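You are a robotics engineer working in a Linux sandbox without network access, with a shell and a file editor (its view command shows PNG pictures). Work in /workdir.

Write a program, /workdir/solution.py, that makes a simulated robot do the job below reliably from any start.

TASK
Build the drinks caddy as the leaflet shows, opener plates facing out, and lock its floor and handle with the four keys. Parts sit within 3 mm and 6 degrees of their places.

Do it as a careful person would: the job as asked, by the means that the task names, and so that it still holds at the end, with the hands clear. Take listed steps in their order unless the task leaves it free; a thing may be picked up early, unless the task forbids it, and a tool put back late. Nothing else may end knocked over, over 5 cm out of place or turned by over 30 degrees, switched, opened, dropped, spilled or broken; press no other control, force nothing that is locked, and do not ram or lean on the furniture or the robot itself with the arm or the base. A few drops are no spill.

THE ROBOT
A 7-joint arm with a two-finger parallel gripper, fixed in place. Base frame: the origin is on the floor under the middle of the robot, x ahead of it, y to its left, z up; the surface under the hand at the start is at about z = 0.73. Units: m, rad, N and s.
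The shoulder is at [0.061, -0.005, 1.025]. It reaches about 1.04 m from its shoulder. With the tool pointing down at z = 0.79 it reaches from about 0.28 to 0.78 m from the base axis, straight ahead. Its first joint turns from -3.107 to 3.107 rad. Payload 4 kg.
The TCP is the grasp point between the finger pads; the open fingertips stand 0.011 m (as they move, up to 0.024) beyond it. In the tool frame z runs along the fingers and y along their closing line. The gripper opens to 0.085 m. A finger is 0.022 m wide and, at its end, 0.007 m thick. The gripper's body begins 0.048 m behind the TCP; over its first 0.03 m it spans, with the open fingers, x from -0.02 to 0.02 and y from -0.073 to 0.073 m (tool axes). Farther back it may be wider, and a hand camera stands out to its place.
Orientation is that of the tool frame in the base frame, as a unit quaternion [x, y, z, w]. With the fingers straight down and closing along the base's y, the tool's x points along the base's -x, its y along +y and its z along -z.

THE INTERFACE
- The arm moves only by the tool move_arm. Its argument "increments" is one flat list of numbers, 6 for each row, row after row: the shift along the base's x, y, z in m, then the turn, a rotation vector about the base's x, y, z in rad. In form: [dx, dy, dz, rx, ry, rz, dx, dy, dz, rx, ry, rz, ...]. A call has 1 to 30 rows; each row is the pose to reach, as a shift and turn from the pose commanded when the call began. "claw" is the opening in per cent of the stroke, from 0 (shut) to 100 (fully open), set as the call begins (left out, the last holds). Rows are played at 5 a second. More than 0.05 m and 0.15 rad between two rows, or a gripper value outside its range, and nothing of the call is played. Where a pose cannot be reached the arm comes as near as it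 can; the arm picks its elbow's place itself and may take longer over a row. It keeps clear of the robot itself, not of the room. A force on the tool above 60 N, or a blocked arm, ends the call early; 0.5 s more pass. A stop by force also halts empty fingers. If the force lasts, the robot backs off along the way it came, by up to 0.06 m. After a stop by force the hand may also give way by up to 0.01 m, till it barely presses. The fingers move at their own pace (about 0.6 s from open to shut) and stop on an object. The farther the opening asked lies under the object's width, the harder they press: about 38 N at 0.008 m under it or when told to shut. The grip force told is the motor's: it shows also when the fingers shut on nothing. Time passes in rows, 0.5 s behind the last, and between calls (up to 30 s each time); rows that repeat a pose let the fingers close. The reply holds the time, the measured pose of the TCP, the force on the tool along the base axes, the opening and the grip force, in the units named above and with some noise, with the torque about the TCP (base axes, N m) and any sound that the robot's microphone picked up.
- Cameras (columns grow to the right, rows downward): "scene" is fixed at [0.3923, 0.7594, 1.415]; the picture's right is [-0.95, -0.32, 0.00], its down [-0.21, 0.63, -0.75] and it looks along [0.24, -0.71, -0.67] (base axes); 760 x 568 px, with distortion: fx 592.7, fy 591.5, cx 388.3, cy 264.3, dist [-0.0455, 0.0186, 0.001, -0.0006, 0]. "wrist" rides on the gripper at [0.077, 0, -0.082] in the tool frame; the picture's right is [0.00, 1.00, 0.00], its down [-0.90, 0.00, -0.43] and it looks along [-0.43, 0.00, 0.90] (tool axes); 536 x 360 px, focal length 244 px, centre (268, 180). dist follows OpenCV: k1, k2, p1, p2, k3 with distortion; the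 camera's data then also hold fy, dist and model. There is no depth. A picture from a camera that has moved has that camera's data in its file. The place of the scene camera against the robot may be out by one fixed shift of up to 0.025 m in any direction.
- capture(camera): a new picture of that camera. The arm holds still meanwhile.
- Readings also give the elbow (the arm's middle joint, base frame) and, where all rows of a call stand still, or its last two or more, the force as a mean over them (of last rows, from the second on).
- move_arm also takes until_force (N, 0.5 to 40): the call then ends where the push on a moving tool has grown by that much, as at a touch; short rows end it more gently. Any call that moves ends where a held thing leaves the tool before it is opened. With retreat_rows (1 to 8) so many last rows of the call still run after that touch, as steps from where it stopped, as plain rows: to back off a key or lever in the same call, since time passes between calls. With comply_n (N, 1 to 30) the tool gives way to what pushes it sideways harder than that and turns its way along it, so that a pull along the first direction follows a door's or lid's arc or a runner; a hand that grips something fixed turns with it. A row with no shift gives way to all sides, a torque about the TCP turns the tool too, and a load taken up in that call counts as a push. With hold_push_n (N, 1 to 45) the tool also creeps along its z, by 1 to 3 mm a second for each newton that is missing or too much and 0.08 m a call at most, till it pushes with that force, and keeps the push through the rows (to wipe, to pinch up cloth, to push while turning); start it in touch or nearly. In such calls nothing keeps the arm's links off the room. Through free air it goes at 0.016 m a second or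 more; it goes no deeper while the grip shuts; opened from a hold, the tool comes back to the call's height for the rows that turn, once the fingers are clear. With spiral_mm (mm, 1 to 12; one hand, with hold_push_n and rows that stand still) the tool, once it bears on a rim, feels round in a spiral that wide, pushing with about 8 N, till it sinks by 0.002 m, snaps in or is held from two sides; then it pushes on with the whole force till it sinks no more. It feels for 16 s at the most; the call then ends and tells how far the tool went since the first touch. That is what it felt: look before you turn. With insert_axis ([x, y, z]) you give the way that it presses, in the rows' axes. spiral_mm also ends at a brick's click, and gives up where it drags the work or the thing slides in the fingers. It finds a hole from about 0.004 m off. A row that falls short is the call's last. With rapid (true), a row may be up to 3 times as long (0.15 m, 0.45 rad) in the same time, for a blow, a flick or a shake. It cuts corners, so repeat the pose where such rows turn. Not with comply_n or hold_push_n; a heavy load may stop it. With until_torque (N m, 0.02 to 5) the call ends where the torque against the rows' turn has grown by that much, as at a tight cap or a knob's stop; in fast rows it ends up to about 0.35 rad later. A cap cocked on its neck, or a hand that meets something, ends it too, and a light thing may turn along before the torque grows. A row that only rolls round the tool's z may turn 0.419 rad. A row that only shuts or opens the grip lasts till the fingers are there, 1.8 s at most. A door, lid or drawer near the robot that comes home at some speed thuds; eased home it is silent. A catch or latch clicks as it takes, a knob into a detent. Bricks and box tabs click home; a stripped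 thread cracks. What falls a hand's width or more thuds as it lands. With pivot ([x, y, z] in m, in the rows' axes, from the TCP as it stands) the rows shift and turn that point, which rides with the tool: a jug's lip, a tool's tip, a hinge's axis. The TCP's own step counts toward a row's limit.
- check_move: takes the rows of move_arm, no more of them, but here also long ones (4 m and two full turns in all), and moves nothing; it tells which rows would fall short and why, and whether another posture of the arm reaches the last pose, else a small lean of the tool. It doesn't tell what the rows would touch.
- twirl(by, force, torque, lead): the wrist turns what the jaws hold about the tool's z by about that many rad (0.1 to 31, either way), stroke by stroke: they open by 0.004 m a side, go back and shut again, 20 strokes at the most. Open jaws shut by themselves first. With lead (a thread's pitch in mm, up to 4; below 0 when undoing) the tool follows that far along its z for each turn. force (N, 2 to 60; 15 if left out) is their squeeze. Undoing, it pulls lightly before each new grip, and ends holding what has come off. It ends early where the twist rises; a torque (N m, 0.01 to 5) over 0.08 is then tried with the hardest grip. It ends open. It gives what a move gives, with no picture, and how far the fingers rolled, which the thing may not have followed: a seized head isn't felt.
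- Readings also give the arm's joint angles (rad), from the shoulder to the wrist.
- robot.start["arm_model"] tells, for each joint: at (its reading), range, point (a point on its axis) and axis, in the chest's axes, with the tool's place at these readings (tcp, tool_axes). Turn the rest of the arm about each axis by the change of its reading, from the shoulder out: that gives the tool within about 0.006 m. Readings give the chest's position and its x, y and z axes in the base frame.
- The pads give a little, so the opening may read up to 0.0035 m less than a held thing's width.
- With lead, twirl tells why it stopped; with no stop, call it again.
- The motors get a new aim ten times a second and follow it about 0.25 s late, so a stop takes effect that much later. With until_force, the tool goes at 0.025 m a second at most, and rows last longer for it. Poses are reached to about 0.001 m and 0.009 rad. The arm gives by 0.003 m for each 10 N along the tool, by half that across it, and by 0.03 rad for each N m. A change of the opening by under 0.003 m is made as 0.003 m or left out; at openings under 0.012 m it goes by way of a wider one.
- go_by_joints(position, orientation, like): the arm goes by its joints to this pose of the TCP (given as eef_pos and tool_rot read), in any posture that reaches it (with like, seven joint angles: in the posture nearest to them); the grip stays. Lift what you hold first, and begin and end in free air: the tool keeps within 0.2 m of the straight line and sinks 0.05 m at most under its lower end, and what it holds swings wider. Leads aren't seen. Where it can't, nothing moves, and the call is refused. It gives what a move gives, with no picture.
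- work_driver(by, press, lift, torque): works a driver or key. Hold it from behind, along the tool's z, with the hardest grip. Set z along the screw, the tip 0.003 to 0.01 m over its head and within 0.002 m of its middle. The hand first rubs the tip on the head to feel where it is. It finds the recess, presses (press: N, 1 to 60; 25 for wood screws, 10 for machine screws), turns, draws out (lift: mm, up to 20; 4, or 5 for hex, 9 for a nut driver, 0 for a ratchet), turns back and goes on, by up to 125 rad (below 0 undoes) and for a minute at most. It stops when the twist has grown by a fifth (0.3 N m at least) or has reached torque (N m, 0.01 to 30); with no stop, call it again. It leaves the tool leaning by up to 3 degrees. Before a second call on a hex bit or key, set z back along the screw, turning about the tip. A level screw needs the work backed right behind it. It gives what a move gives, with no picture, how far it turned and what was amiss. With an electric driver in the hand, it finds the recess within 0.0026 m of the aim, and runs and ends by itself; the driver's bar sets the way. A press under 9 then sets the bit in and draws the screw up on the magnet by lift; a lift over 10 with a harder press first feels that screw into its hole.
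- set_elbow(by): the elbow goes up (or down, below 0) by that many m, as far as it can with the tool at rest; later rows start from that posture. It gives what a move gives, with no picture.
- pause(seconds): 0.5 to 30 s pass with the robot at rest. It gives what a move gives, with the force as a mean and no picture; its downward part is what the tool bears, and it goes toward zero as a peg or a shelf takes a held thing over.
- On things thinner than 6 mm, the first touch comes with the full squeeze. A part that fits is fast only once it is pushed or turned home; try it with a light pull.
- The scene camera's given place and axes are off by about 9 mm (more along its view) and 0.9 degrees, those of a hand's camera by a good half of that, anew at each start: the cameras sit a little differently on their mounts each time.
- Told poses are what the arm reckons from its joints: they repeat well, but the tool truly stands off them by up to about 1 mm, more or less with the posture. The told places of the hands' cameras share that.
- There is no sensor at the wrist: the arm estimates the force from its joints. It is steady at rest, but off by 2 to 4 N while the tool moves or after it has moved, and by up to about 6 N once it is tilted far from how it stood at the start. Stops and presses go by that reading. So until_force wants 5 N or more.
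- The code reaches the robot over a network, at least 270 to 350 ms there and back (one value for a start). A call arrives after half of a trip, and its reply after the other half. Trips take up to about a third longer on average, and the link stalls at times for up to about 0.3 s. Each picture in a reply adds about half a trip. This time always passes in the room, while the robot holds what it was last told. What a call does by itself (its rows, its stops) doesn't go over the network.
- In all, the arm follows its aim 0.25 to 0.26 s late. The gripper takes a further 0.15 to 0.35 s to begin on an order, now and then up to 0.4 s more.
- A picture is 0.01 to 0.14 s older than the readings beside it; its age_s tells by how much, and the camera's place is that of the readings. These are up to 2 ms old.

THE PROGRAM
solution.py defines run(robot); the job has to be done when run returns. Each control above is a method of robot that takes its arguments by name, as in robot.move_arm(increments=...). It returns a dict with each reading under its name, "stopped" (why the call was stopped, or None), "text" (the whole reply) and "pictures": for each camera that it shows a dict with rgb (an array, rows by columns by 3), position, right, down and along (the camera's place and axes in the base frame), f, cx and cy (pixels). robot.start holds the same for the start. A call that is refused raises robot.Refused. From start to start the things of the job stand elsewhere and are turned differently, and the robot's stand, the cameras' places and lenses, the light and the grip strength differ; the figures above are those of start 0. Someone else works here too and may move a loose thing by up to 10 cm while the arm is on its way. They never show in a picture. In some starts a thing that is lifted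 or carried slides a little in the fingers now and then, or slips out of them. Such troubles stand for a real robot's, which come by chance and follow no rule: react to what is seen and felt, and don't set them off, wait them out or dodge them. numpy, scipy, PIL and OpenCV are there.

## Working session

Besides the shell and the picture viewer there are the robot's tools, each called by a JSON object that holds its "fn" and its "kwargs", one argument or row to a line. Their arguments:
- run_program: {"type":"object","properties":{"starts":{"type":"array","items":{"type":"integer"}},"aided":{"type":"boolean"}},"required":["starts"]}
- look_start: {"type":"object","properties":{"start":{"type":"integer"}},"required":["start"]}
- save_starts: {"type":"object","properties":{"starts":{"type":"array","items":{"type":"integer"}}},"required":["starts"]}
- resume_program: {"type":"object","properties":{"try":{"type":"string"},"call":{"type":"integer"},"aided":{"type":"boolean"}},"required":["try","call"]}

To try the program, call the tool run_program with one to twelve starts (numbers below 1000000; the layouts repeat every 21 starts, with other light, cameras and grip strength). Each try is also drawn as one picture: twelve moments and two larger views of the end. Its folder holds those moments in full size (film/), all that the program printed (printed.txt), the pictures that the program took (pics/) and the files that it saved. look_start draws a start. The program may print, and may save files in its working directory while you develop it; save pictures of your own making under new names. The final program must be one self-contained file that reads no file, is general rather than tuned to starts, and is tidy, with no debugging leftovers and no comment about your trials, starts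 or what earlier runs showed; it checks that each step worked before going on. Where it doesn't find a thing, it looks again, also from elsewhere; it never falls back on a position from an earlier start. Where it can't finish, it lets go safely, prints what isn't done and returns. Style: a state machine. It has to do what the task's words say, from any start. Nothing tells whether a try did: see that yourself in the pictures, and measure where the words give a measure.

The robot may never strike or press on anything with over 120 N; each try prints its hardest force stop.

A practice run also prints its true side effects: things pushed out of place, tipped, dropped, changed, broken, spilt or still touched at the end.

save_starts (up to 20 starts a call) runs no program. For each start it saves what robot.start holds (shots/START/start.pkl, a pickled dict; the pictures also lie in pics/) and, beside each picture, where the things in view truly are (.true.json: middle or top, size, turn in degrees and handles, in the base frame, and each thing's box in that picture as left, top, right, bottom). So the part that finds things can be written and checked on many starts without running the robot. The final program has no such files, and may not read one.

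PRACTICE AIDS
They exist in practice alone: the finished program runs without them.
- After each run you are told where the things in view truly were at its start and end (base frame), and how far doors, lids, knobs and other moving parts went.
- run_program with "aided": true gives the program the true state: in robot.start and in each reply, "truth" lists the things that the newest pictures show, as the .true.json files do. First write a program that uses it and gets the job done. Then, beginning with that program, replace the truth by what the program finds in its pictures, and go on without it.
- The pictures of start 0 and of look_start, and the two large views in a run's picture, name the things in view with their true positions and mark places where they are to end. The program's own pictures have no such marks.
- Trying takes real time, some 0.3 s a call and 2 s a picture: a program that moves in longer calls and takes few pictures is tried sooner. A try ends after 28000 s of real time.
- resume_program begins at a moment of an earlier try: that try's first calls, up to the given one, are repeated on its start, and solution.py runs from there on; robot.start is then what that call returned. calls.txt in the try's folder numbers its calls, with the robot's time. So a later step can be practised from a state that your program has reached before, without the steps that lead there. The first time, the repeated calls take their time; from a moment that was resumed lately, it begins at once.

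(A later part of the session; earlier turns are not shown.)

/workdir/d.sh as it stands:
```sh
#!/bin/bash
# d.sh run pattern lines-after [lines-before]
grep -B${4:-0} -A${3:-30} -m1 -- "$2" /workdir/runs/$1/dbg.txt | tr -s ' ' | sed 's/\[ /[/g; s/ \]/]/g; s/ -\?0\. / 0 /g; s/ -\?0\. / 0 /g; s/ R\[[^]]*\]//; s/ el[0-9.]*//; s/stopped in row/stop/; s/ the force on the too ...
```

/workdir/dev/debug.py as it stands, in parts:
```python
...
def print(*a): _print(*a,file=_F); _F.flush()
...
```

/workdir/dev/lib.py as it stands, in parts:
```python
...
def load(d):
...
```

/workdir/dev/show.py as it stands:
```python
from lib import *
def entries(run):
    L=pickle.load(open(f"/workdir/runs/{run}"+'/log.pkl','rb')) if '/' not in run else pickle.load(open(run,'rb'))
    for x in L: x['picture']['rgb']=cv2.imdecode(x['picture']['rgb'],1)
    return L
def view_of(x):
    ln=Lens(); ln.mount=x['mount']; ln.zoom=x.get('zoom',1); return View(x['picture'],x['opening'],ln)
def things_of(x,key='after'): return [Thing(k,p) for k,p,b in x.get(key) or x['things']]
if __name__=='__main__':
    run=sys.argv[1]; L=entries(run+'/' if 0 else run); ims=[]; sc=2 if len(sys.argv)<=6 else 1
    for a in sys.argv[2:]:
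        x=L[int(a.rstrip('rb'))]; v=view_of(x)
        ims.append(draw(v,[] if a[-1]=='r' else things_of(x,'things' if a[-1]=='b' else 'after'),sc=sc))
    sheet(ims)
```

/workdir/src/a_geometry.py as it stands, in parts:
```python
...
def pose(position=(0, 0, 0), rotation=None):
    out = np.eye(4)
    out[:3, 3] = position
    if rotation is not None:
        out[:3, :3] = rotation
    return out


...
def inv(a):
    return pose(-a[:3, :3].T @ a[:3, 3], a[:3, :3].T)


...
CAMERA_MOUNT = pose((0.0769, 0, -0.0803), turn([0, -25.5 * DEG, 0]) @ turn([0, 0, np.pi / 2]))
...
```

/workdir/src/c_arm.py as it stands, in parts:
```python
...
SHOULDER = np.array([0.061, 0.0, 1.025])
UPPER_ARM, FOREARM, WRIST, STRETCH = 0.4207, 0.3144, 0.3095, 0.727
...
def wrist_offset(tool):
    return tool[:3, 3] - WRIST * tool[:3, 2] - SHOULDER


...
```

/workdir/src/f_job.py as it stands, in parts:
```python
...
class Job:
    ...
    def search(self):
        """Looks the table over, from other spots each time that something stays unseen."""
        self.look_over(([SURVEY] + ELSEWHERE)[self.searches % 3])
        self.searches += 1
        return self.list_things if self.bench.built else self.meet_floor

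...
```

View /workdir/runs/024_start148/film.png

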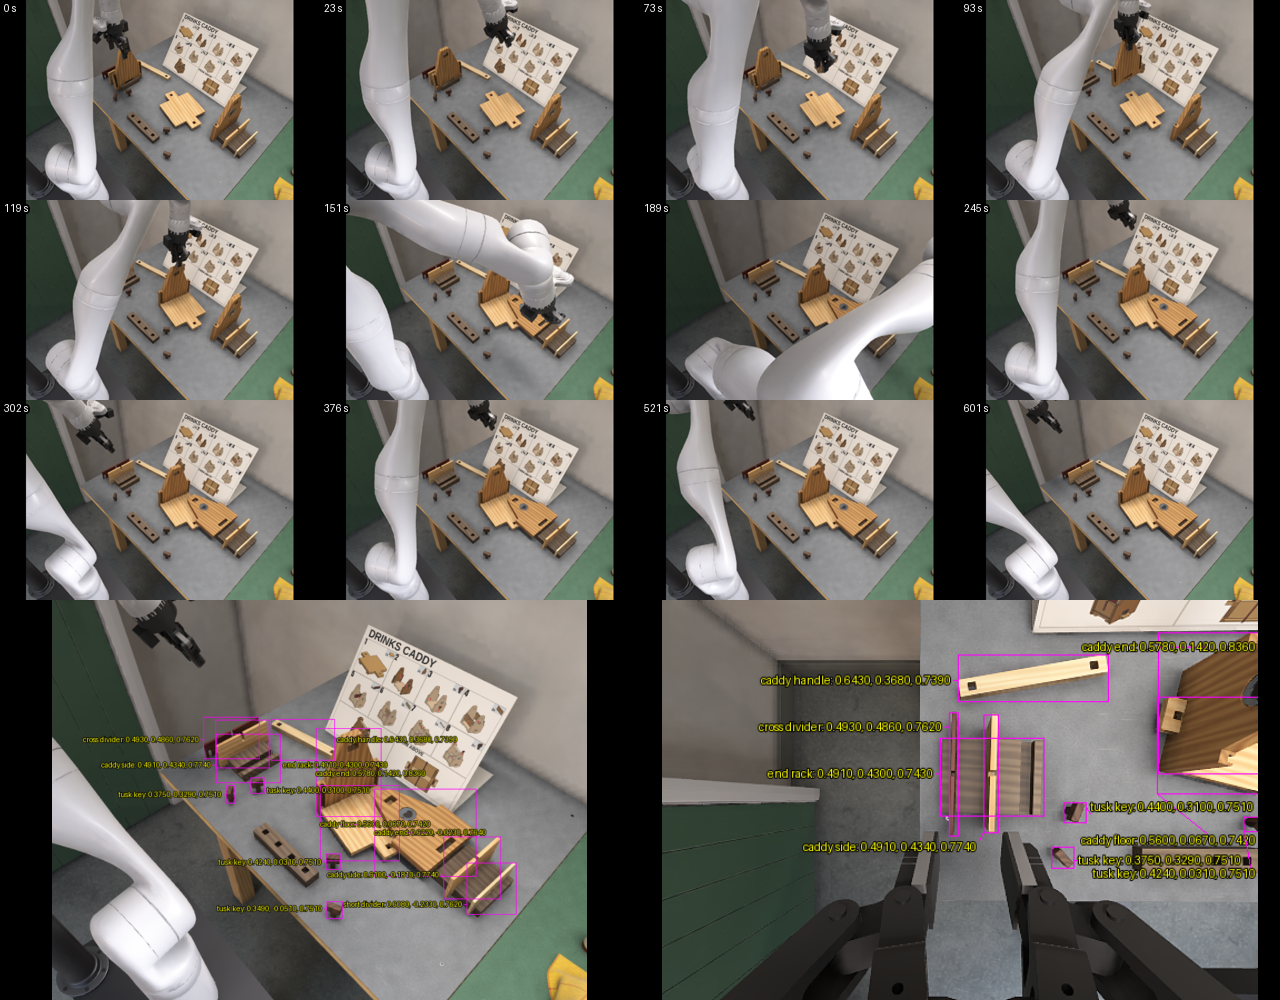

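View /workdir/runs/024_start147/film.png

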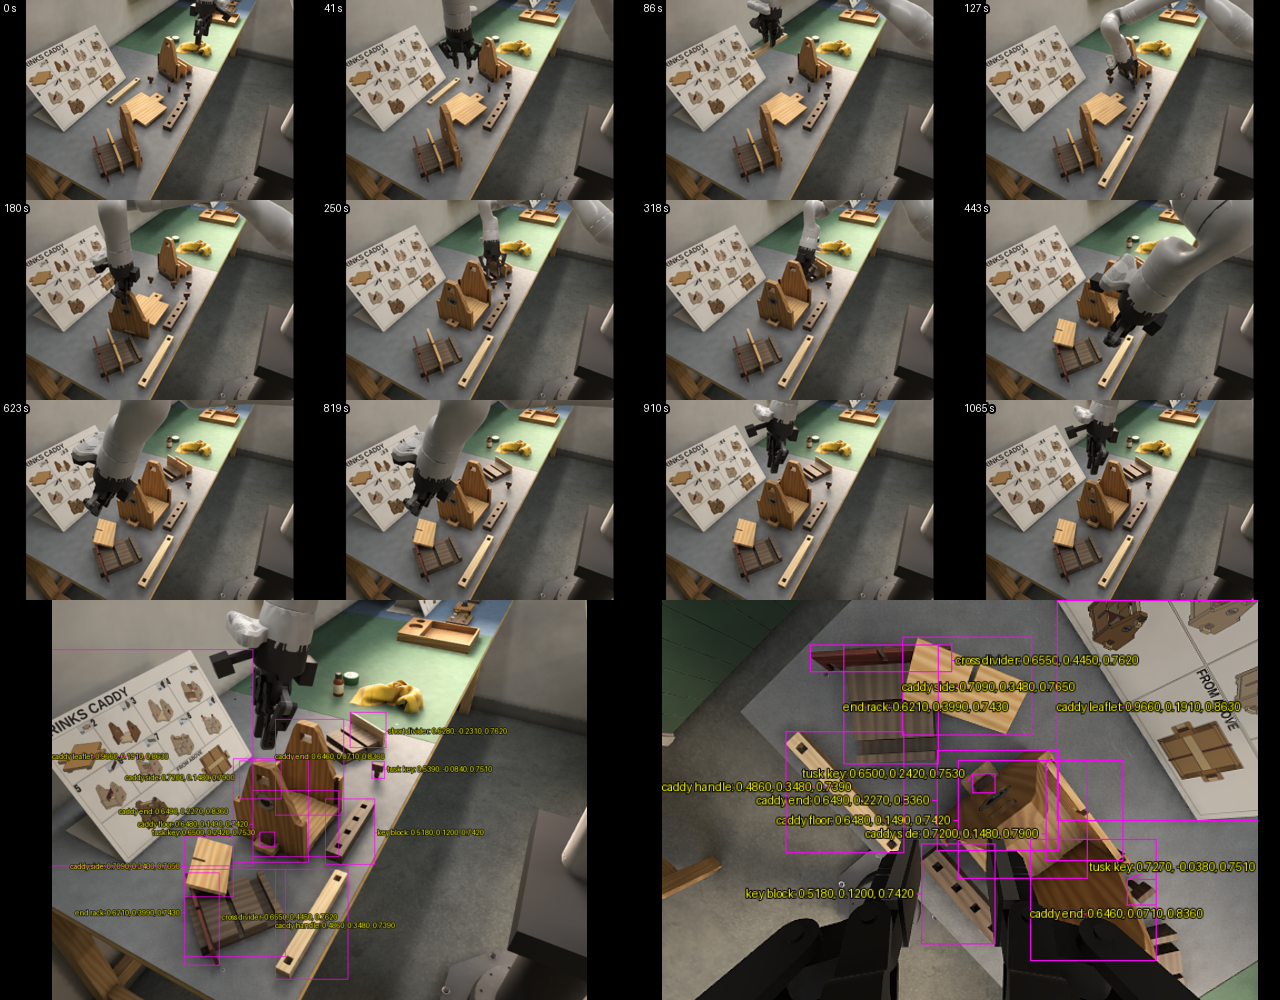

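```bash
cd /workdir; W=170 ./d.sh 024_start148 "trouble in carry" 4 10; W=170 ./d.sh 024_start147 "trouble in carry" 4 10
```

```text
[53] 127s m1 [-0.1 -0.3 -0.1 0.0 0.0 0.0] -> [0.6138, -0.1244, 0.9873] F[0.1, -0.4, -0.6] w35.6 
[54] picture 15
refit end x1 score 0.8 n147 off [-0.4 -0.0 0.4 0.0 0 0.1]
take
[55] 131s m12 [0. 0 -60. 0 0 0.] u12 -> [0.614, -0.1248, 0.9268] F[0.7, 0.2, 0.6] w35.6 
[56] 132s m1 [0. 0 0 0 0 0.] c0 -> [0.6142, -0.1248, 0.9273] F[0.7, 0.2, 0.8] w17.9 
lift
[57] 134s m3 [0. 0 35. 0 0 0.] -> [0.6139, -0.1245, 0.9618] F[0.3, 0.7, -4.7] w17.9 
carry
[58] 136s m2 [-0.0 0.1 39.7 -0.0 -0.0 -0.0] -> [0.6135, -0.1246, 1.0019] F[0.7, 0.4, -1.0] w0.0 stop 2: the held thing left the tool; the commande
!! trouble in carry : the arm did not get to its pose (stop 2: the held thing left the tool; the commanded pose is now the measured one)
recover
[59] 136s m1 [0. 0 0 0 0 0.] c0 -> [0.6135, -0.1246, 1.0018] F[0.5, 0.3, -1.1] w0.0 
[60] 138s m1 [0. 0 0 0 0 0.] c32 -> [0.6135, -0.1246, 1.0018] F[0.7, 0.5, -1.0] w26.8 
[61] 140s m7 [0. 0 60. 0 0 -0.] -> [0.6133, -0.1245, 1.062] F[-0.7, -0.2, -1.1] w26.8 
[181] picture 41
refit side x1 score 0.9 n209 off [-0.2 -0.2 -0.0 0 0 -0.0]
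[182] 343s m1 [-0. 0.4 0.0 0 0 0.] -> [0.636, 0.3924, 0.8509] F[-2.4, -0.1, 0.4] w25.9 
take
[183] 346s m8 [0. 0 -40. 0 0 0.] u12 -> [0.636, 0.3919, 0.8102] F[0.3, 2.3, 3.6] w25.9 
[184] 347s m1 [0. 0 0 0 0 0.] c0 -> [0.6361, 0.3921, 0.8109] F[0.4, 2.3, 3.8] w8.1 
lift
[185] 348s m3 [0. 0 35. 0 0 0.] -> [0.6362, 0.3924, 0.845] F[0.3, 1.3, 1.2] w8.1 
carry
[186] 350s m7 [-45.4 -30.4 196.8 0.0 -0.0 -0.0] -> [0.6107, 0.3745, 0.9595] F[-1.0, 1.7, 2.2] w0.0 stop 5: the held thing left the tool; the commande
!! trouble in carry : the arm did not get to its pose (stop 5: the held thing left the tool; the commanded pose is now the measured one)
recover
[187] 351s m1 [0. 0 0 0 0 0.] c0 -> [0.6106, 0.3745, 0.9592] F[-1.0, 0.3, 1.8] w0.0 
[188] 353s m1 [0. 0 0 0 0 0.] c20 -> [0.6106, 0.3745, 0.9591] F[-1.1, 0.4, 1.7] w16.6 
[189] 354s m5 [0. 0 40. 0 0 -0.] -> [0.6103, 0.3743, 0.9994] F[-0.3, 2.0, 0.6] w16.6 
```

```bash
cd /workdir; awk '/== handle: /{n++} n==2' runs/024_start142/dbg.txt | head -60 | tr -s ' ' | sed 's/ T\[[^]]*\]//; s/ R\[[^]]*\]//; s/\[ /[/g; s/ el[0-9.]*//' | sed -E 's/([0-9]\.[0-9])[0-9]( |\])/\1\2/g' | cut -c1-125 | tail -52
```

```text
 [546] 1153s move 1 [2.7 -6.2 -0.2 0.0 -0.0 -0.0] -> [0.5258, 0.076, 0.9718] F[1.9, -0.2, 1.5] w38.0 
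 [547] 1154s move 1 [0.0 0.0 -0.1 0. -0. 0. ] -> [0.5259, 0.0761, 0.9718] F[2.0, -0.2, 1.5] w38.0 
 take
 [548] 1157s move 8 [0. 0. -40. 0. 0. 0.] u12 -> [0.5261, 0.0758, 0.931] F[2.4, -1.7, 2.3] w38.0 
 [549] 1159s move 1 [0. 0. 0. 0. 0. 0.] c0 -> [0.526, 0.0759, 0.9315] F[2.3, -1.7, 2.4] w26.0 
 align
 [550] picture 138
 slid? 0.2 0.6 [2.7 -0.0 6.8 -0. -2.1 0.0]
 refit_hold handle x1 score 0.6 n149 off [2.7 -0.0 6.8 -0. -2.1 0.0]
 hole 0.7 300 [-1.1 0.7 -0.6 -0.1 1.7 0.2]
 [551] 1161s move 1 [-0.4 -6.7 6.9 1.8 -0.1 0.4] -> [0.5254, 0.0696, 0.9377] F[3.2, 0.8, -4.0] w26.0 
 [552] 1162s move 1 [-0.3 -0.3 -0.4 0. 0. -0. ] -> [0.5251, 0.0691, 0.9376] F[4.0, 0.6, -3.0] w26.0 
 [553] picture 139
 slid? 0.6 0.5 [-0.1 -0.0 0.4 0. 0.9 -0. ]
 refit_hold handle x1 score 0.6 n169 off [-0.0 -0. 0.0 0. 0.0 -0.0]
 hole 0.7 285 [0.0 0.0 -0.6 -0.1 0.9 0.0]
 [554] 1165s move 1 [0. 0.2 0.3 0. -0. 0. ] -> [0.525, 0.0693, 0.9378] F[3.9, 0.4, -3.1] w26.0 
 enter_hole
 [555] 1172s move 30 [0.3 8.8 -0.1 0. -0. 0. ] u10 -> [0.5253, 0.0782, 0.938] F[2.6, -0.1, 0.0] w26.0 
 [556] 1179s move 30 [0.1 5.4 0.3 -0.0 -0.0 0.0] u10 -> [0.5258, 0.0829, 0.9381] F[0.8, -0.4, 0.6] w26.0 
 [557] 1184s move 25 [-0.0 3.9 -0.2 0.0 -0.0 0.0] u10 -> [0.5259, 0.0872, 0.9378] F[2.6, -1.5, -1.0] w26.0 
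 [558] picture 140
 slid? 0.6 0.7 [-0.8 -0.1 1.9 0. 0.2 -0.0]
 refit_hold handle x1 score 0.6 n135 off [-0.2 -0.0 0.0 0. 0.0 -0.0]
 hole 0.6 234 [0.7 -0.4 -0.7 -0.1 -0.3 -0.0]
 gone 14.2 lean -1.1
 push_through
 [559] 1193s move 30 [-0.1 5.0 0.4 0. -0. 0. ] u12 -> [0.5252, 0.0925, 0.938] F[2.6, -2.5, -1.6] w26.0 
 [560] 1200s move 30 [0.9 4.9 0.4 0.0 -0.0 -0. ] u12 -> [0.5261, 0.0967, 0.9386] F[2.6, -0.2, -0.6] w26.0 
 [561] 1207s move 30 [0.9 5.2 -0.7 0.0 -0.0 -0. ] u12 -> [0.5263, 0.1017, 0.9381] F[1.3, -4.2, 0.3] w26.0 
 [562] 1214s move 30 [-0.1 5.2 -1.2 0.0 -0.0 -0.0] u12 -> [0.5265, 0.1072, 0.9378] F[1.8, -4.6, 2.8] w26.0 
 [563] 1220s move 30 [-1.1 5.1 -0.3 0.0 -0.0 0.0] u12 -> [0.5264, 0.1122, 0.9376] F[2.2, -4.9, 2.9] w26.0 
 [564] 1227s move 30 [-0.6 5.1 0.9 0.0 0.0 0.0] u12 -> [0.5264, 0.1173, 0.9375] F[3.1, -3.4, 1.2] w26.0 
 [565] 1230s move 9 [0.9 1.5 0.1 0.1 -0. 0.0] u12 -> [0.5264, 0.1181, 0.9381] F[1.8, -3.6, 2.8] w26.0 
 [566] 1231s move 1 [0. 0. 0. 0. 0. 0.] c41 -> [0.5264, 0.1196, 0.9376] F[2.2, 0.7, 1.7] w35.2 
 [567] 1234s move 4 [0. 0. 40. -0. 0. 0.] -> [0.5272, 0.1206, 0.9766] F[1.5, -0.4, -0.5] w35.2 
 choose
 gauge
 [568] 1235s move 2 [0.7 1.7 56.4 0.0 -0.0 -0.1] -> [0.5271, 0.122, 1.0338] F[2.0, -0.1, 0.0] w35.2 
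 [569] 1236s move 1 [0. 0. 0. 0. 0. 0.] c35 -> [0.5277, 0.1217, 1.0337] F[1.5, 0.2, 0.5] w30.0 
 [570] 1240s move 13 [-35.9 -44.1 0.1 10.4 -10.5 -89.3] -> [0.4917, 0.0773, 1.0334] F[3.7, 0.2, -0.5] w30.0 
 [571] 1241s move 1 [-0.1 -0.1 0.3 0.0 0.1 0.0] -> [0.4918, 0.0775, 1.0333] F[3.7, 0.3, -0.5] w30.0 
 [572] picture 141
 refit floor x9 score 0.8 n549 off [15.9 2.5 1.3 -0.0 0.0 -0.1]
 refit handle x1 score 0.9 n191 off [-27.6 1.3 0.0 -0. 0.0 -0.1]
 short -43.7
== handle's middle: handle at [0.523, 0.048, 0.903] merit 8.3 grip [-4.1 0. 28.6] z [0.1 -0. -0.9]
 [573] 1244s move 1 [0. 0. 0. 0. 0. 0.] c45 -> [0.4918, 0.0775, 1.0341] F[3.8, 0.1, -0.6] w38.0 
 [574] 1248s move 13 [31.6 -24.7 -1.2 13.0 11.8 -89.6] -> [0.5238, 0.0535, 1.032] F[-1.0, -1.1, 0.2] w38.0 
 [575] 1249s move 2 [-0.2 -0.3 -61.1 0.0 0.0 -0.0] -> [0.5232, 0.0524, 0.9716] F[-1.6, 0.5, 0.2] w38.0 
 [576] picture 142
 refit floor x10 score 0.7 n756 off [1.4 0.2 0.8 0.0 -0.0 0.1]
```

```bash
cd /workdir; W=150 ./d.sh 024_start142 "does not meet the table" 3 24;  W=150 ./d.sh 024_start145 "does not meet the table" 3 24
```

```text
[81] 173s m1 [0. 0 0 0 0 0.] c49 -> [0.5254, 0.1156, 0.9805] F[-1.8, 0.5, -0.2] w41.6 
[82] 175s m7 [-86.5 -264.2 -0.0 7.8 -32.1 33.2] -> [0.4389, -0.1488, 0.9811] F[2.1, 0.6, 1.3] w41.6 
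[83] 177s m4 [0. 0.1 -166.5 0 0.0 0.] -> [0.4384, -0.1474, 0.8137] F[2.9, 0.9, -1.1] w41.6 
[84] picture 23
refit key x1 score 0.9 n58 off [0.9 -0.0 0 0 0 -0.4]
[85] 179s m1 [0.9 0.2 0.1 0 0 0.] -> [0.4397, -0.1483, 0.8142] F[2.6, 0.9, -0.7] w41.6 
take
[86] 181s m8 [0. 0 -40. 0 0 0.] u12 -> [0.4401, -0.1481, 0.7742] F[2.2, -0.2, 2.9] w41.6 
[87] 183s m1 [0. 0 0 0 0 0.] c0 -> [0.4401, -0.1483, 0.7745] F[2.2, -0.2, 2.9] w28.0 
lift
[88] 185s m3 [0. 0 35. 0 0 -0.] -> [0.44, -0.1482, 0.809] F[2.8, -0.5, -0.4] w28.0 
carry
[89] picture 24
slid? 0.3 0.8 [2.1 -0.0 -2.5 0 -0.0 0.]
refit_hold key x1 score 0.8 n73 off [2.1 -0.0 -2.5 0 -0.0 0.]
[90] 187s m2 [3.5 -22.1 -5.5 -0.0 -0.0 -6.5] -> [0.4436, -0.1708, 0.8036] F[0.4, 0.7, 1.5] w28.0 
park
[91] picture 25
slid? 0.3 0.9 [-1.0 0 30.1 0 -0.0 0.0]
refit_hold key x1 score 0.9 n50 off [-1.0 0 30.1 0 -0.0 0.0]
[92] 189s m2 [-0.0 0.1 30.1 0.0 0.0 -0.0] -> [0.4426, -0.1698, 0.8337] F[2.6, -1.1, 1.0] w28.0 
[93] 190s m1 [0.2 -0.1 0.0 0 0 -0.] -> [0.4437, -0.1698, 0.8335] F[2.1, -1.1, 1.0] w28.0 
[94] 197s m30 [0. 0 -41.8 0 0 0.] u7 -> [0.4437, -0.1698, 0.7917] F[3.6, 0.7, 2.0] w28.0 
[95] 199s m7 [-0.0 -0.0 -4.1 0 0.0 0.0] u7 -> [0.4437, -0.17, 0.7877] F[4.0, 0.1, 2.7] w28.0 
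!! trouble in park : the key does not meet the table
recover
[96] 200s m1 [0. 0 0 0 0 0.] c0 -> [0.4438, -0.1702, 0.7879] F[4.1, 0.1, 2.7] w28.0 
[97] 202s m1 [0. 0 0 0 0 0.] c43 -> [0.4438, -0.1702, 0.7878] F[4.0, 0.0, 2.8] w36.8 
[188] 365s m5 [76.0 86.8 -0.0 -23.9 23.1 -7.4] -> [0.5509, 0.0992, 0.9925] F[1.5, -1.3, 0.2] w24.8 
[189] 367s m4 [-0.2 -0.1 -168.4 0 0.0 -0.0] -> [0.5507, 0.0987, 0.8237] F[2.2, -2.6, 0.4] w24.8 
[190] picture 47
refit key x1 score 0.7 n43 off [-0.0 -6.6 0.0 0 0 -2.4]
[191] 368s m1 [-4.8 -4.6 0.1 0.0 -0.0 -2.5] -> [0.5456, 0.0937, 0.824] F[1.0, -0.7, 2.2] w24.8 
[192] 369s m1 [-0.0 0.0 0.0 0 0 0.] -> [0.5456, 0.0939, 0.824] F[1.1, -0.6, 2.0] w24.8 
take
[193] 372s m8 [0. 0 -40. 0 0 0.] u12 -> [0.5459, 0.0941, 0.7844] F[1.2, -1.8, 1.4] w24.8 
[194] 373s m1 [0. 0 0 0 0 0.] c0 -> [0.5458, 0.0941, 0.7843] F[1.2, -1.8, 1.3] w11.2 
lift
[195] 375s m3 [0. 0 35. 0 0 0.] -> [0.5452, 0.0945, 0.8197] F[0.4, -0.7, -0.3] w11.2 
carry
[196] 377s m8 [-0.3 0.3 220.3 -0.0 0.0 0.0] -> [0.5444, 0.0947, 1.0398] F[0.5, -1.0, -0.9] w11.2 
[197] 381s m14 [-3.9 -184.0 -0.0 0.0 0 -93.7] -> [0.5413, -0.0896, 1.0402] F[0.5, -1.7, 2.0] w11.2 
[198] picture 48
slid? 0.4 0.6 [-1.1 -0.1 5.7 0.0 0 -0.0]
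refit_hold key x1 score 0.6 n40 off [-1.1 -0.1 5.7 0.0 0 -0.0]
[199] 384s m8 [-0.2 -0.0 -217.7 0 0.0 0.0] -> [0.5406, -0.0898, 0.822] F[-0.7, -1.9, 0.8] w11.2 
park
[200] picture 49
slid? 0.2 0.3 [0.2 0.0 -0.9 0 0 -0.]
refit_hold key x1 score 0.2 n43 off [-0.1 0.0 -0.1 0 -0.0 0.]
[201] 392s m30 [0. 0 -41.8 0 0 0.] u7 -> [0.5406, -0.0899, 0.7807] F[0.7, -1.7, 1.7] w11.2 
[202] 394s m7 [0.0 0.0 -4.3 0 0.0 0.0] u7 -> [0.5407, -0.0898, 0.776] F[0.3, -0.3, -1.3] w11.2 
!! trouble in park : the key does not meet the table
recover
[203] 395s m1 [0. 0 0 0 0 0.] c0 -> [0.5408, -0.0898, 0.7762] F[0.3, -0.3, -1.4] w11.2 
[204] 397s m5 [0.0 0.0 46.0 0 0.0 0.0] -> [0.5408, -0.0895, 0.8224] F[0.8, 0.4, 0.5] w11.2 
```

```bash
cd /workdir/dev; python show.py 024_start142 23 24b 25b 25; cp ../pics/a.png ../pics/a1.png; python show.py 024_start145 47 48b 49b 49r; python - <<'E'
import cv2,numpy as np
a=cv2.imread('/workdir/pics/a1.png'); b=cv2.imread('/workdir/pics/a.png'); print(a.shape,b.shape)
def crop(im):
    h,w=im.shape[0]//2,im.shape[1]//2
    return np.hstack([im[r*h+200:r*h+640,c*w+316:c*w+756] for r in (0,1) for c in (0,1)])
cv2.imwrite('/workdir/pics/a.png',np.vstack([crop(a),crop(b)]))
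E
```

```text
(1442, 2146, 3) (1442, 2146, 3)
```

View /workdir/pics/a.png

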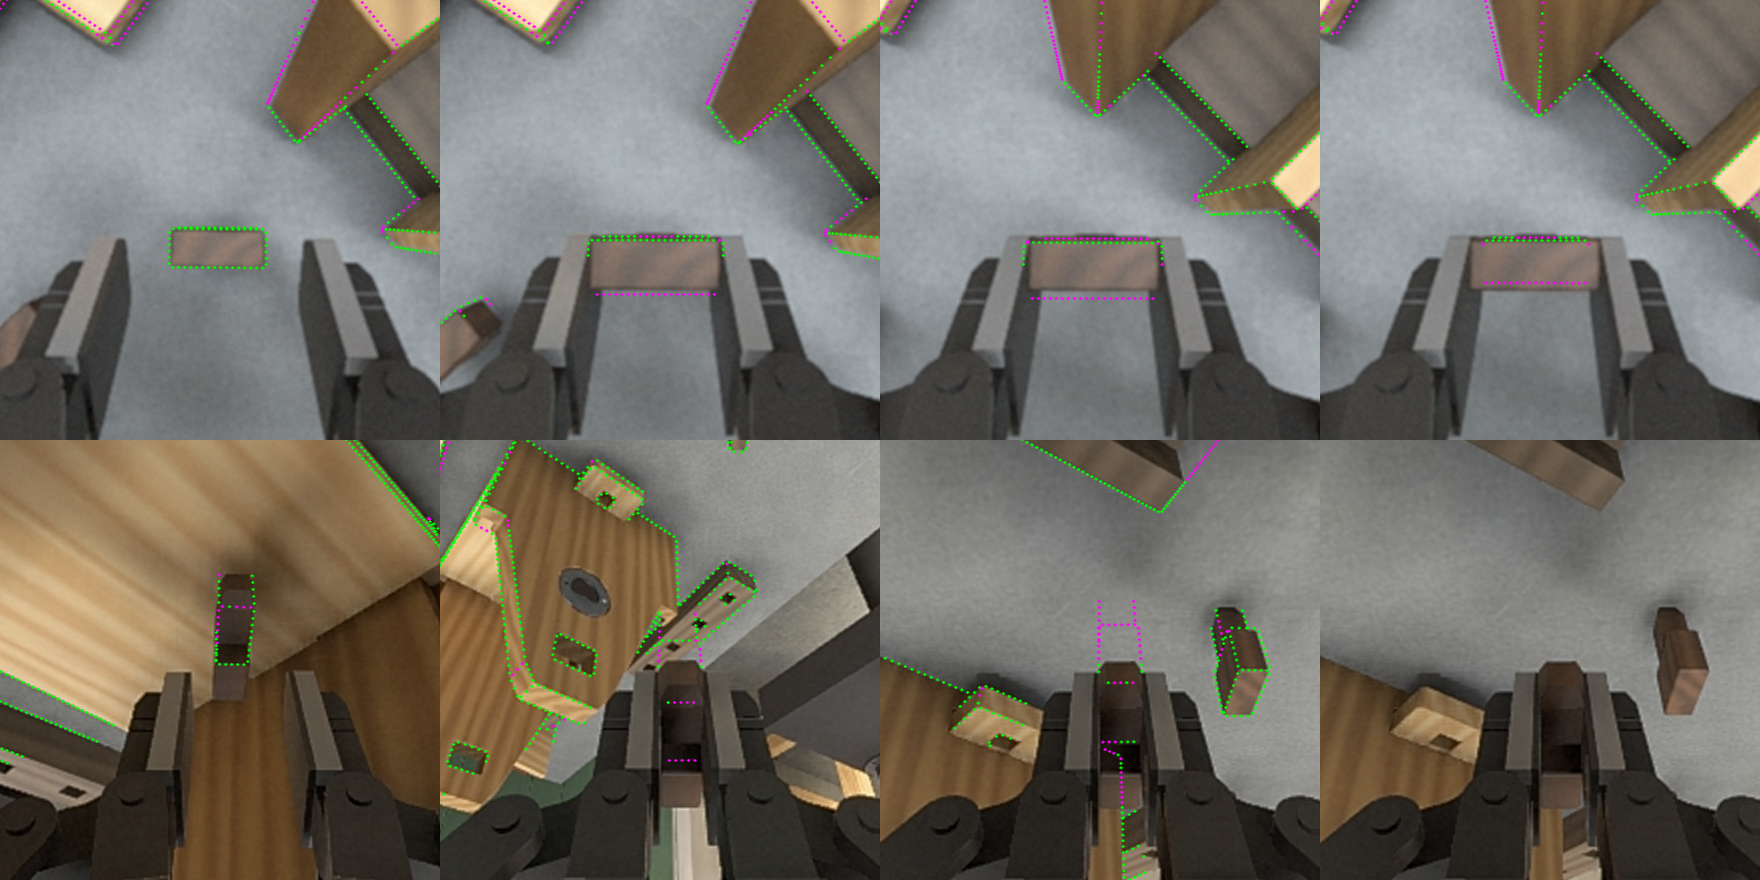

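```bash
cd /workdir/dev; cat > el.py <<'E'
from show import *
import re,glob,os
for d in sorted(glob.glob(f'/workdir/runs/{sys.argv[1]}*')):
    L=pickle.load(open(d+'/log.pkl','rb')); el={}; last=None
    for l in open(d+'/dbg.txt'):
        m=re.search(r' el([0-9.]+)',l)
        if m: last=float(m[1])
        m=re.search(r'picture (\d+)',l)
        if m: el[int(m[1])]=last
    out=[]
    for i,x in enumerate(L):
        pc=x['picture']; tool=pose(pc['position'],np.c_[pc['right'],pc['down'],pc['along']])@inv(CAMERA_MOUNT)
        o=wrist_offset(tool); span=np.linalg.norm(o); along=o/span; up=np.array([0,0,1])-along[2]*along
        foot=(UPPER_ARM**2-FOREARM**2+span**2)/(2*span); r=np.sqrt(max(UPPER_ARM**2-foot**2,1e-6))
        c=(el[i]-SHOULDER[2]-foot*along[2])/(r*np.linalg.norm(up))
        out.append(np.degrees(np.arccos(np.clip(c,-1,1))))
    print(os.path.basename(d),' '.join(f'{v:.0f}' for v in out[::4][:34]))
E
OMP_NUM_THREADS=1 python el.py 024; cd ..; W=150 ./d.sh 024_start144 "trouble in approach" 0 6
```

```text
024_start138 0 0 14 34 34 15 19 18 14 26 9 12 0 17 5 13 12 33 15 21 19 0 13 18 11
024_start139 0 20 14 32 29 7 9 0 24 0 21 16 14 0 0 18 31 29 30 21 23 21 0 5
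024_start140 14 0 12 21 7 9 18 0 19 18 11 0 14 24 34 34 31 21 21 15 0 0
024_start141 0 18 16 10 13 8 14 13 18 18 10 21 17 17 0 10 12 7 37 33 33 22 16 17 7 7 10
024_start142 14 20 12 39 26 11 33 43 73 106 69 66 65 66 55 33 32 33 50 27 52 51 63 93 72 41 28 58 89 87 87 63 0 15
024_start143 0 19 17 20 7 30 19 24 18 28 26 4 28 29 26 25 17 31 46 43 39 40 27 12 26 0
024_start144 0 19 0 19 6 14 18 0 9 0 21 11 26 0 15 14 0 0 0 0 5 0 11 0 0 51 38 10 35 0 20 13 51 33
024_start145 0 20 0 32 45 14 28 28 24 41 0 0 13 21 0 35 83 0 23 0 38 24 28 0 51 48 28 43 44 26 17 43 35 14
024_start147 0 0 18 28 19 10 14 21 32 6 6 21 34 13 15 8 28 41 36 35 13 12 12 21 46 47 22 28 58 28 58 28 64 21
024_start148 0 18 7 17 14 0 63 23 76 0 54 96 26 76 0 49 96 27 76 0 54
choose
== handle: handle at [0.51, 0.219, 0.903] merit 8.6 grip [45.8 0 28.6] z [0.1 0 -0.9]
[376] 768s m1 [0. 0 0 0 0 0.] c45 -> [0.4253, 0.4702, 1.0442] F[-1.0, 1.5, -1.0] w38.0 
[377] 771s m13 [86.7 -205.1 -0.4 -11.8 12.3 86.6] -> [0.5114, 0.2647, 1.0446] F[-2.5, 1.7, -0.1] w38.0 
[378] 772s m2 [0.1 0.0 -72.3 -0.0 -0.0 -0.1] -> [0.5118, 0.265, 0.9713] F[-3.5, -1.8, 1.4] w38.4 
[379] picture 101
!! trouble in approach : the floor is not where it was
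```

```bash
cd /workdir; cat src/a_geometry.py
```

```text
from contextlib import suppress
from copy import copy
from functools import lru_cache, partial

import cv2
import numpy as np
from scipy.ndimage import gaussian_filter1d
from scipy.spatial import ConvexHull
from scipy.spatial.transform import Rotation

MM = 0.001
DEG = np.pi / 180
TABLE = 0.73


# ---------------------------------------------------------------- poses

def turn(vector):
    return Rotation.from_rotvec(vector).as_matrix()


def pose(position=(0, 0, 0), rotation=None):
    out = np.eye(4)
    out[:3, 3] = position
    if rotation is not None:
        out[:3, :3] = rotation
    return out


def shift(x=0.0, y=0.0, z=0.0):
    """A translation given in millimetres."""
    return pose((x * MM, y * MM, z * MM))


def spin(x=0.0, y=0.0, z=0.0):
    """A rotation vector given in degrees."""
    return pose(rotation=turn(np.array([x, y, z]) * DEG))


def on_table(x, y, yaw):
    return pose((x, y, TABLE), turn([0, 0, yaw]))


def inv(a):
    return pose(-a[:3, :3].T @ a[:3, 3], a[:3, :3].T)


def apply(a, points):
    return np.asarray(points) @ a[:3, :3].T + a[:3, 3]


def from_step(step):
    return pose(step[:3], turn(step[3:6]))


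def to_step(a):
    return np.r_[a[:3, 3], Rotation.from_matrix(a[:3, :3]).as_rotvec()]


def step_between(a, b):
    """Shift and turn, in base axes, that lead from pose a to pose b."""
    return np.r_[b[:3, 3] - a[:3, 3], Rotation.from_matrix(b[:3, :3] @ a[:3, :3].T).as_rotvec()]


def stepped(a, step):
    return pose(a[:3, 3] + step[:3], turn(step[3:]) @ a[:3, :3])


def apart(a, b):
    """Distance in millimetres and angle in degrees between two poses."""
    step = step_between(a, b)
    return np.linalg.norm(step[:3]) / MM, np.linalg.norm(step[3:]) / DEG


def heading(a):
    return np.arctan2(a[1, 0], a[0, 0])


def levelled(a, height=TABLE):
    """The upright pose at a given height that is nearest to a."""
    return pose((a[0, 3], a[1, 3], height), turn([0, 0, heading(a)]))


def wrap(angle):
    return (angle + np.pi) % (2 * np.pi) - np.pi


def between(a, b, length, angle):
    """Evenly spaced poses after a, up to and including b."""
    step = step_between(a, b)
    count = int(np.ceil(max(np.linalg.norm(step[:3]) / length, np.linalg.norm(step[3:]) / angle, 1)))
    return [stepped(a, step * (k + 1) / count) for k in range(count)]


# ---------------------------------------------------------------- shapes

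def rectangle(u0, u1, v0, v1):
    return [(u0, v0), (u1, v0), (u1, v1), (u0, v1)]


def mirrored(half):
    """A whole outline from its right half, which is listed from bottom to top."""
    return list(half) + [(-u, v) for u, v in half[::-1]]


class Shape:
    """Convex solids for hiding and collisions, and the edges that a camera can see.

    Outlines are in millimetres, counter-clockwise in the two axes that follow `axis`."""

    def __init__(self):
        self.solids, self.edges = [], []

    @staticmethod
    def _lift(axis, flat, height):
        return np.roll(np.r_[height, flat], axis)

    def solid(self, axis, outline, low, high, spacing=7.0):
        ring = cv2.convexHull(np.array(outline, np.float32))[:, 0].astype(float)
        up = self._lift(axis, (0, 0), 1.0)
        planes, points = [np.r_[up, high * MM], np.r_[-up, -low * MM]], []
        for a, b in zip(ring, np.roll(ring, -1, 0)):
            normal = np.array([b[1] - a[1], a[0] - b[0]]) / np.linalg.norm(b - a)
            planes.append(np.r_[self._lift(axis, normal, 0), normal @ a * MM])
            for p, q in (((a, low), (b, low)), ((a, high), (b, high)), ((a, low), (a, high))):
                p, q = self._lift(axis, *p), self._lift(axis, *q)
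                points.append(np.linspace(p, q, int(np.linalg.norm(q - p) / spacing) + 2) * MM)
        self.solids.append((np.array(planes), np.vstack(points)))
        return self

    def edge(self, a, b, face, other):
        self.edges.append((np.array(a) * MM, np.array(b) * MM, face, other))
        return self

    def rim(self, axis, outline, low, high, faces=(-1, 1), corners=True):
        """The edges of an extruded outline; a clockwise outline is a hole."""
        ring = np.array(outline, float)
        up = self._lift(axis, (0, 0), 1.0)
        runs = np.roll(ring, -1, 0) - ring
        normals = [self._lift(axis, np.array([r[1], -r[0]]) / np.linalg.norm(r), 0) for r in runs]
        for k, a in enumerate(ring):
            for face in faces:
                level = high if face > 0 else low
                self.edge(self._lift(axis, a, level), self._lift(axis, a + runs[k], level), face * up, normals[k])
            bend = np.cross(normals[k - 1], normals[k]) @ up
            if corners and bend > 0.25:
                self.edge(self._lift(axis, a, low), self._lift(axis, a, high), normals[k - 1], normals[k])
        return self

    def hole(self, axis, outline, low, high):
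        return self.rim(axis, outline[::-1], low, high, corners=False)

    def block(self, axis, outline, low, high):
        return self.solid(axis, outline, low, high).rim(axis, outline, low, high)


def floor_shape():
    """Origin on the table under the middle; x runs along the tenons."""
    shape = Shape().solid(2, rectangle(-68, 68, -80, 80), 12, 24).solid(2, rectangle(-112, 112, -25, 25), 12, 24)
    shape.solid(2, rectangle(-62, 62, -76, 76), 0, 12)
    shape.rim(2, mirrored([(68, -80), (68, -25), (112, -25), (112, 25), (68, 25), (68, 80)]), 12, 24)
    for x in (-92.5, 92.5):
        shape.hole(2, rectangle(x - 6.1, x + 6.1, -6.1, 6.1), 12, 24)
    return shape


def end_shape():
    """Origin in the middle of the foot; the opener plate faces +x, the grooves -x."""
    peak = [(64, 100), (28, 201), (20, 212)]
    shape = Shape().solid(0, rectangle(-80, 80, 0, 100), -9, 9).solid(0, mirrored(peak), -9, 9)
    shape.solid(0, rectangle(-17, 17, 116, 150), 9, 11.5)
    shape.rim(0, mirrored([(80, 0), (80, 100)] + peak), -9, 9)
    shape.hole(0, rectangle(-13.7, 13.7, 172.3, 191.7), -9, 9)
    return shape


def board_shape(thickness, half):
    """A standing board: x across its faces, y along it, origin in the middle of its foot."""
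    length, height = np.max(half, 0)
    shape = Shape().solid(0, rectangle(-length, length, 0, height), -thickness / 2, thickness / 2)
    return shape.rim(0, mirrored(half), -thickness / 2, thickness / 2)


def handle_shape():
    shape = Shape().block(2, rectangle(-112, 112, -13, 13), 0, 18)
    for x in (-92.5, 92.5):
        shape.hole(2, rectangle(x - 6.1, x + 6.1, -6.1, 6.1), 0, 18)
    return shape


def key_shape():
    """Origin at the tip of the shank; the head is long in y."""
    shape = Shape().solid(0, rectangle(-14, 14, 22, 42), -5.5, 5.5, 4).solid(0, rectangle(-5.5, 5.5, 0, 22), -5.5, 5.5, 4)
    shape.rim(0, rectangle(-14, 14, 22, 42), -5.5, 5.5)
    for x in (-1, 1):
        for y in (-1, 1):
            shape.edge((5.5 * x, 5.5 * y, 2), (5.5 * x, 5.5 * y, 22), np.array([x, 0, 0]), np.array([0, y, 0]))
    return shape


def key_block_shape():
    shape = Shape().block(2, rectangle(-88, 88, -18, 18), 0, 24)
    for x in (-66, -22, 22, 66):
        shape.hole(2, rectangle(x - 6.3, x + 6.3, -6.3, 6.3), 0, 24)
    return shape


def leaflet_shape():
    """Origin in the middle of the lower edge; the sheet leans back toward +x."""
    shape = Shape().solid(1, [(0, 0), (265, 186), (0, 193)], -210, 210, 12)
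    face, back = np.array([-0.819, 0, 0.574]), np.array([0.819, 0, -0.574])
    corners = [(0, -210, 0), (0, 210, 0), (186, 210, 265), (186, -210, 265)]
    for a, b in zip(corners, corners[1:] + corners[:1]):
        shape.edge(a, b, face, back)
    return shape


SHAPES = {
    "floor": floor_shape(),
    "end": end_shape(),
    "side": board_shape(8, [(75, 0), (75, 72), (3.5, 72), (3.5, 48)]),
    "cross divider": board_shape(6, [(67.5, 0), (67.5, 24), (76.5, 24), (76.5, 0), (84, 0), (84, 48), (3.5, 48), (3.5, 24)]),
    "short divider": board_shape(6, [(3.5, 24), (3.5, 0), (67, 0), (67, 48)]),
    "handle": handle_shape(),
    "key": key_shape(),
    "rack": Shape().block(2, rectangle(-73.5, 73.5, -55, 55), 0, 26),
    "key block": key_block_shape(),
    "leaflet": leaflet_shape(),
}
RACK_SLOTS = {"end": shift(-52, 0, 8), "side": shift(4, 0, 8), "divider": shift(56, 0, 8)}


def resting(kind, *turns):
    """The poses in which a part rests on the table, over the origin: upright, then after each of some turns."""
    points = np.vstack([points for _, points in SHAPES[kind].solids])
    poses = [np.eye(4)]
    for turned in turns:
        low, high = apply(turned, points).min(0), apply(turned, points).max(0)
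        poses.append(pose(-np.r_[(low + high)[:2] / 2, low[2]]) @ turned)
    return poses


BOARDS = ("side", "cross divider", "short divider")
RESTS = {kind: resting(kind) for kind in SHAPES}
RESTS.update({kind: resting(kind, spin(x=90), spin(y=90)) for kind in BOARDS})
RESTS.update({"handle": resting("handle", spin(y=90), spin(x=90)), "key": resting("key", spin(x=90), spin(y=90), spin(x=180))})
HALF_TURN = spin(z=180)


def flips(kind):
    """The turns that leave a part the same."""
    return [np.eye(4)] + [HALF_TURN] * (kind not in ("end", "floor"))


def nearest_rest(thing):
    """The number of the rest that a thing is nearest to, and that rest's pose."""
    rests = [(k, rest @ flip) for k, rest in enumerate(RESTS[thing.kind]) for flip in flips(thing.kind)]
    return max(rests, key=lambda rest: rest[1][2, :3] @ thing.place[2, :3])


def settled(thing):
    """The pose in which a thing comes to rest on the table."""
    rest = nearest_rest(thing)[1]
    return levelled(thing.place @ inv(rest)) @ rest


class Thing:
    def __init__(self, kind, place, shape=None):
        self.kind, self.place, self.shape = kind, place, shape or SHAPES[kind]
        self.parkings = 0


class Solids:
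    """The convex solids of several things, gathered in one frame."""

    def __init__(self, things):
        self.planes, self.points = [], []
        for thing in things:
            for planes, points in thing.shape.solids:
                normals = planes[:, :3] @ thing.place[:3, :3].T
                self.planes.append(np.c_[normals, planes[:, 3] + normals @ thing.place[:3, 3]])
                self.points.append(apply(thing.place, points))
        self.cloud = np.vstack(self.points + [np.zeros((0, 3))])
        self.low = np.array([p.min(0) for p in self.points]).reshape(-1, 3)
        self.high = np.array([p.max(0) for p in self.points]).reshape(-1, 3)

    def hide(self, points, eye, grow):
        """Which points lie behind a solid, seen from the eye."""
        if not self.planes or not len(points):
            return np.zeros(len(points), bool)
        planes = np.vstack(self.planes)
        first = np.cumsum([0] + [len(p) for p in self.planes[:-1]])
        height = points @ planes[:, :3].T - planes[:, 3] - grow
        slope = (eye - points) @ planes[:, :3].T
        slope[np.abs(slope) < 1e-9] = 1e-9
        cross = -height / slope
        enter = np.maximum.reduceat(np.where(slope < 0, cross, 0), first, 1)
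        leave = np.minimum.reduceat(np.where(slope > 0, cross, 1), first, 1)
        return (np.maximum(enter, 0) < np.minimum(leave, 1)).any(1)

    def gap(self, other, place, reach=0.02):
        """The least distance, up to `reach`, to another set of solids that stands at `place`."""
        best = reach
        if not self.planes:
            return best
        middle = apply(place, (other.low + other.high) / 2)
        half = (other.high - other.low) / 2 @ np.abs(place[:3, :3]).T
        spread = np.maximum(self.low[:, None] - (middle + half), (middle - half) - self.high[:, None]).max(2)
        back = inv(place)
        for i, k in zip(*np.nonzero(spread < reach)):
            if spread[i, k] < best:
                for planes, points in ((self.planes[i], apply(place, other.points[k])),
                                       (other.planes[k], apply(back, self.points[i]))):
                    best = min(best, (points @ planes[:, :3].T - planes[:, 3]).max(1).min())
        return best


# ---------------------------------------------------------------- the hand

FULL_OPENING = 85.2
OCTAGON = np.array([(np.cos(a), np.sin(a)) for a in (np.arange(8) + 0.5) * np.pi / 4]) * 1.08
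CAMERA_MOUNT = pose((0.0769, 0, -0.0803), turn([0, -25.5 * DEG, 0]) @ turn([0, 0, np.pi / 2]))


def finger_swing(opening):
    """How far the finger links are swung in, and how far the tips stand beyond the TCP (mm)."""
    out = 37 - (FULL_OPENING - opening) / 2
    return np.arcsin(37 / 57.5) - np.arcsin(out / 57.5), np.sqrt(57.5 ** 2 - out ** 2) - 33


def finger_shape(opening):
    swing, tip = finger_swing(opening)
    half = opening / 2
    knuckle = (30.6 + 31.5 * np.cos(swing) + 4.1 * np.sin(swing), -83.5 + 31.5 * np.sin(swing) - 4.1 * np.cos(swing))
    shape = Shape()
    for side in (-1, 1):
        def sided(outline):
            return np.array(outline) * (side, 1)

        def links(pivots):
            return sided(np.vstack([np.array(p) + 6.3 * OCTAGON for p in pivots]))

        shape.solid(0, sided(rectangle(half, half + 7, tip - 38, tip)), -11, 11, 4)
        shape.solid(0, sided(rectangle(half + 6, half + 14, tip - 38, tip - 8)), -11, 11, 5)
        shape.solid(0, links([(half + 7.5, tip - 42), (half + 25.5, tip - 46), knuckle, (30.6, -83.5)]), -14, 14)
        shape.solid(0, links([(half + 7.5, tip - 44.5), (13.2, -77.5)]), -19.5, 19.5)
    shape.solid(0, [(-22, -63), (22, -63), (40, -82), (40, -100), (-40, -100), (-40, -82)], -20, 20)
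    for side in (-1, 1):
        inner, ahead, back = np.array([0, -side, 0]), np.array([0, 0, 1]), np.array([-1, 0, 0])
        shape.edge((-10, side * half, tip), (10, side * half, tip), inner, ahead)
        shape.edge((-11, side * half, tip - 2), (-11, side * half, tip - 30), inner, back)
        shape.edge((11, side * (half + 0.5), tip), (11, side * (half + 6), tip), -back, ahead)
    return shape


def hand_shape(opening):
    shape = finger_shape(opening)
    shape.solid(2, 39 * OCTAGON, -190, -96, 10).solid(2, 48 * OCTAGON, -350, -190, 20)
    shape.solid(2, rectangle(-55, -33, -18, 18), -124, -83)
    shape.solid(1, [(-90, 63), (-80, 90), (-108, 102), (-135, 40), (-124, 38)], -16, 16)
    shape.solid(2, rectangle(35, 80, -49, 49), -168, -135, 10)
    return shape


def grasp(point, toward, tilt, roll=0.0, opening=28.0):
    """The tool's pose over an upright part, with the middle of the fingertips at `point` (mm).

    The camera stands toward the bearing `toward`; `tilt` swings the fingertips to the camera's
    side and `roll` swings them along the closing line (all in degrees)."""
    return (shift(*point) @ spin(z=toward) @ spin(y=-tilt) @ spin(x=180 + roll)
            @ shift(z=-finger_swing(opening)[1]))
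```

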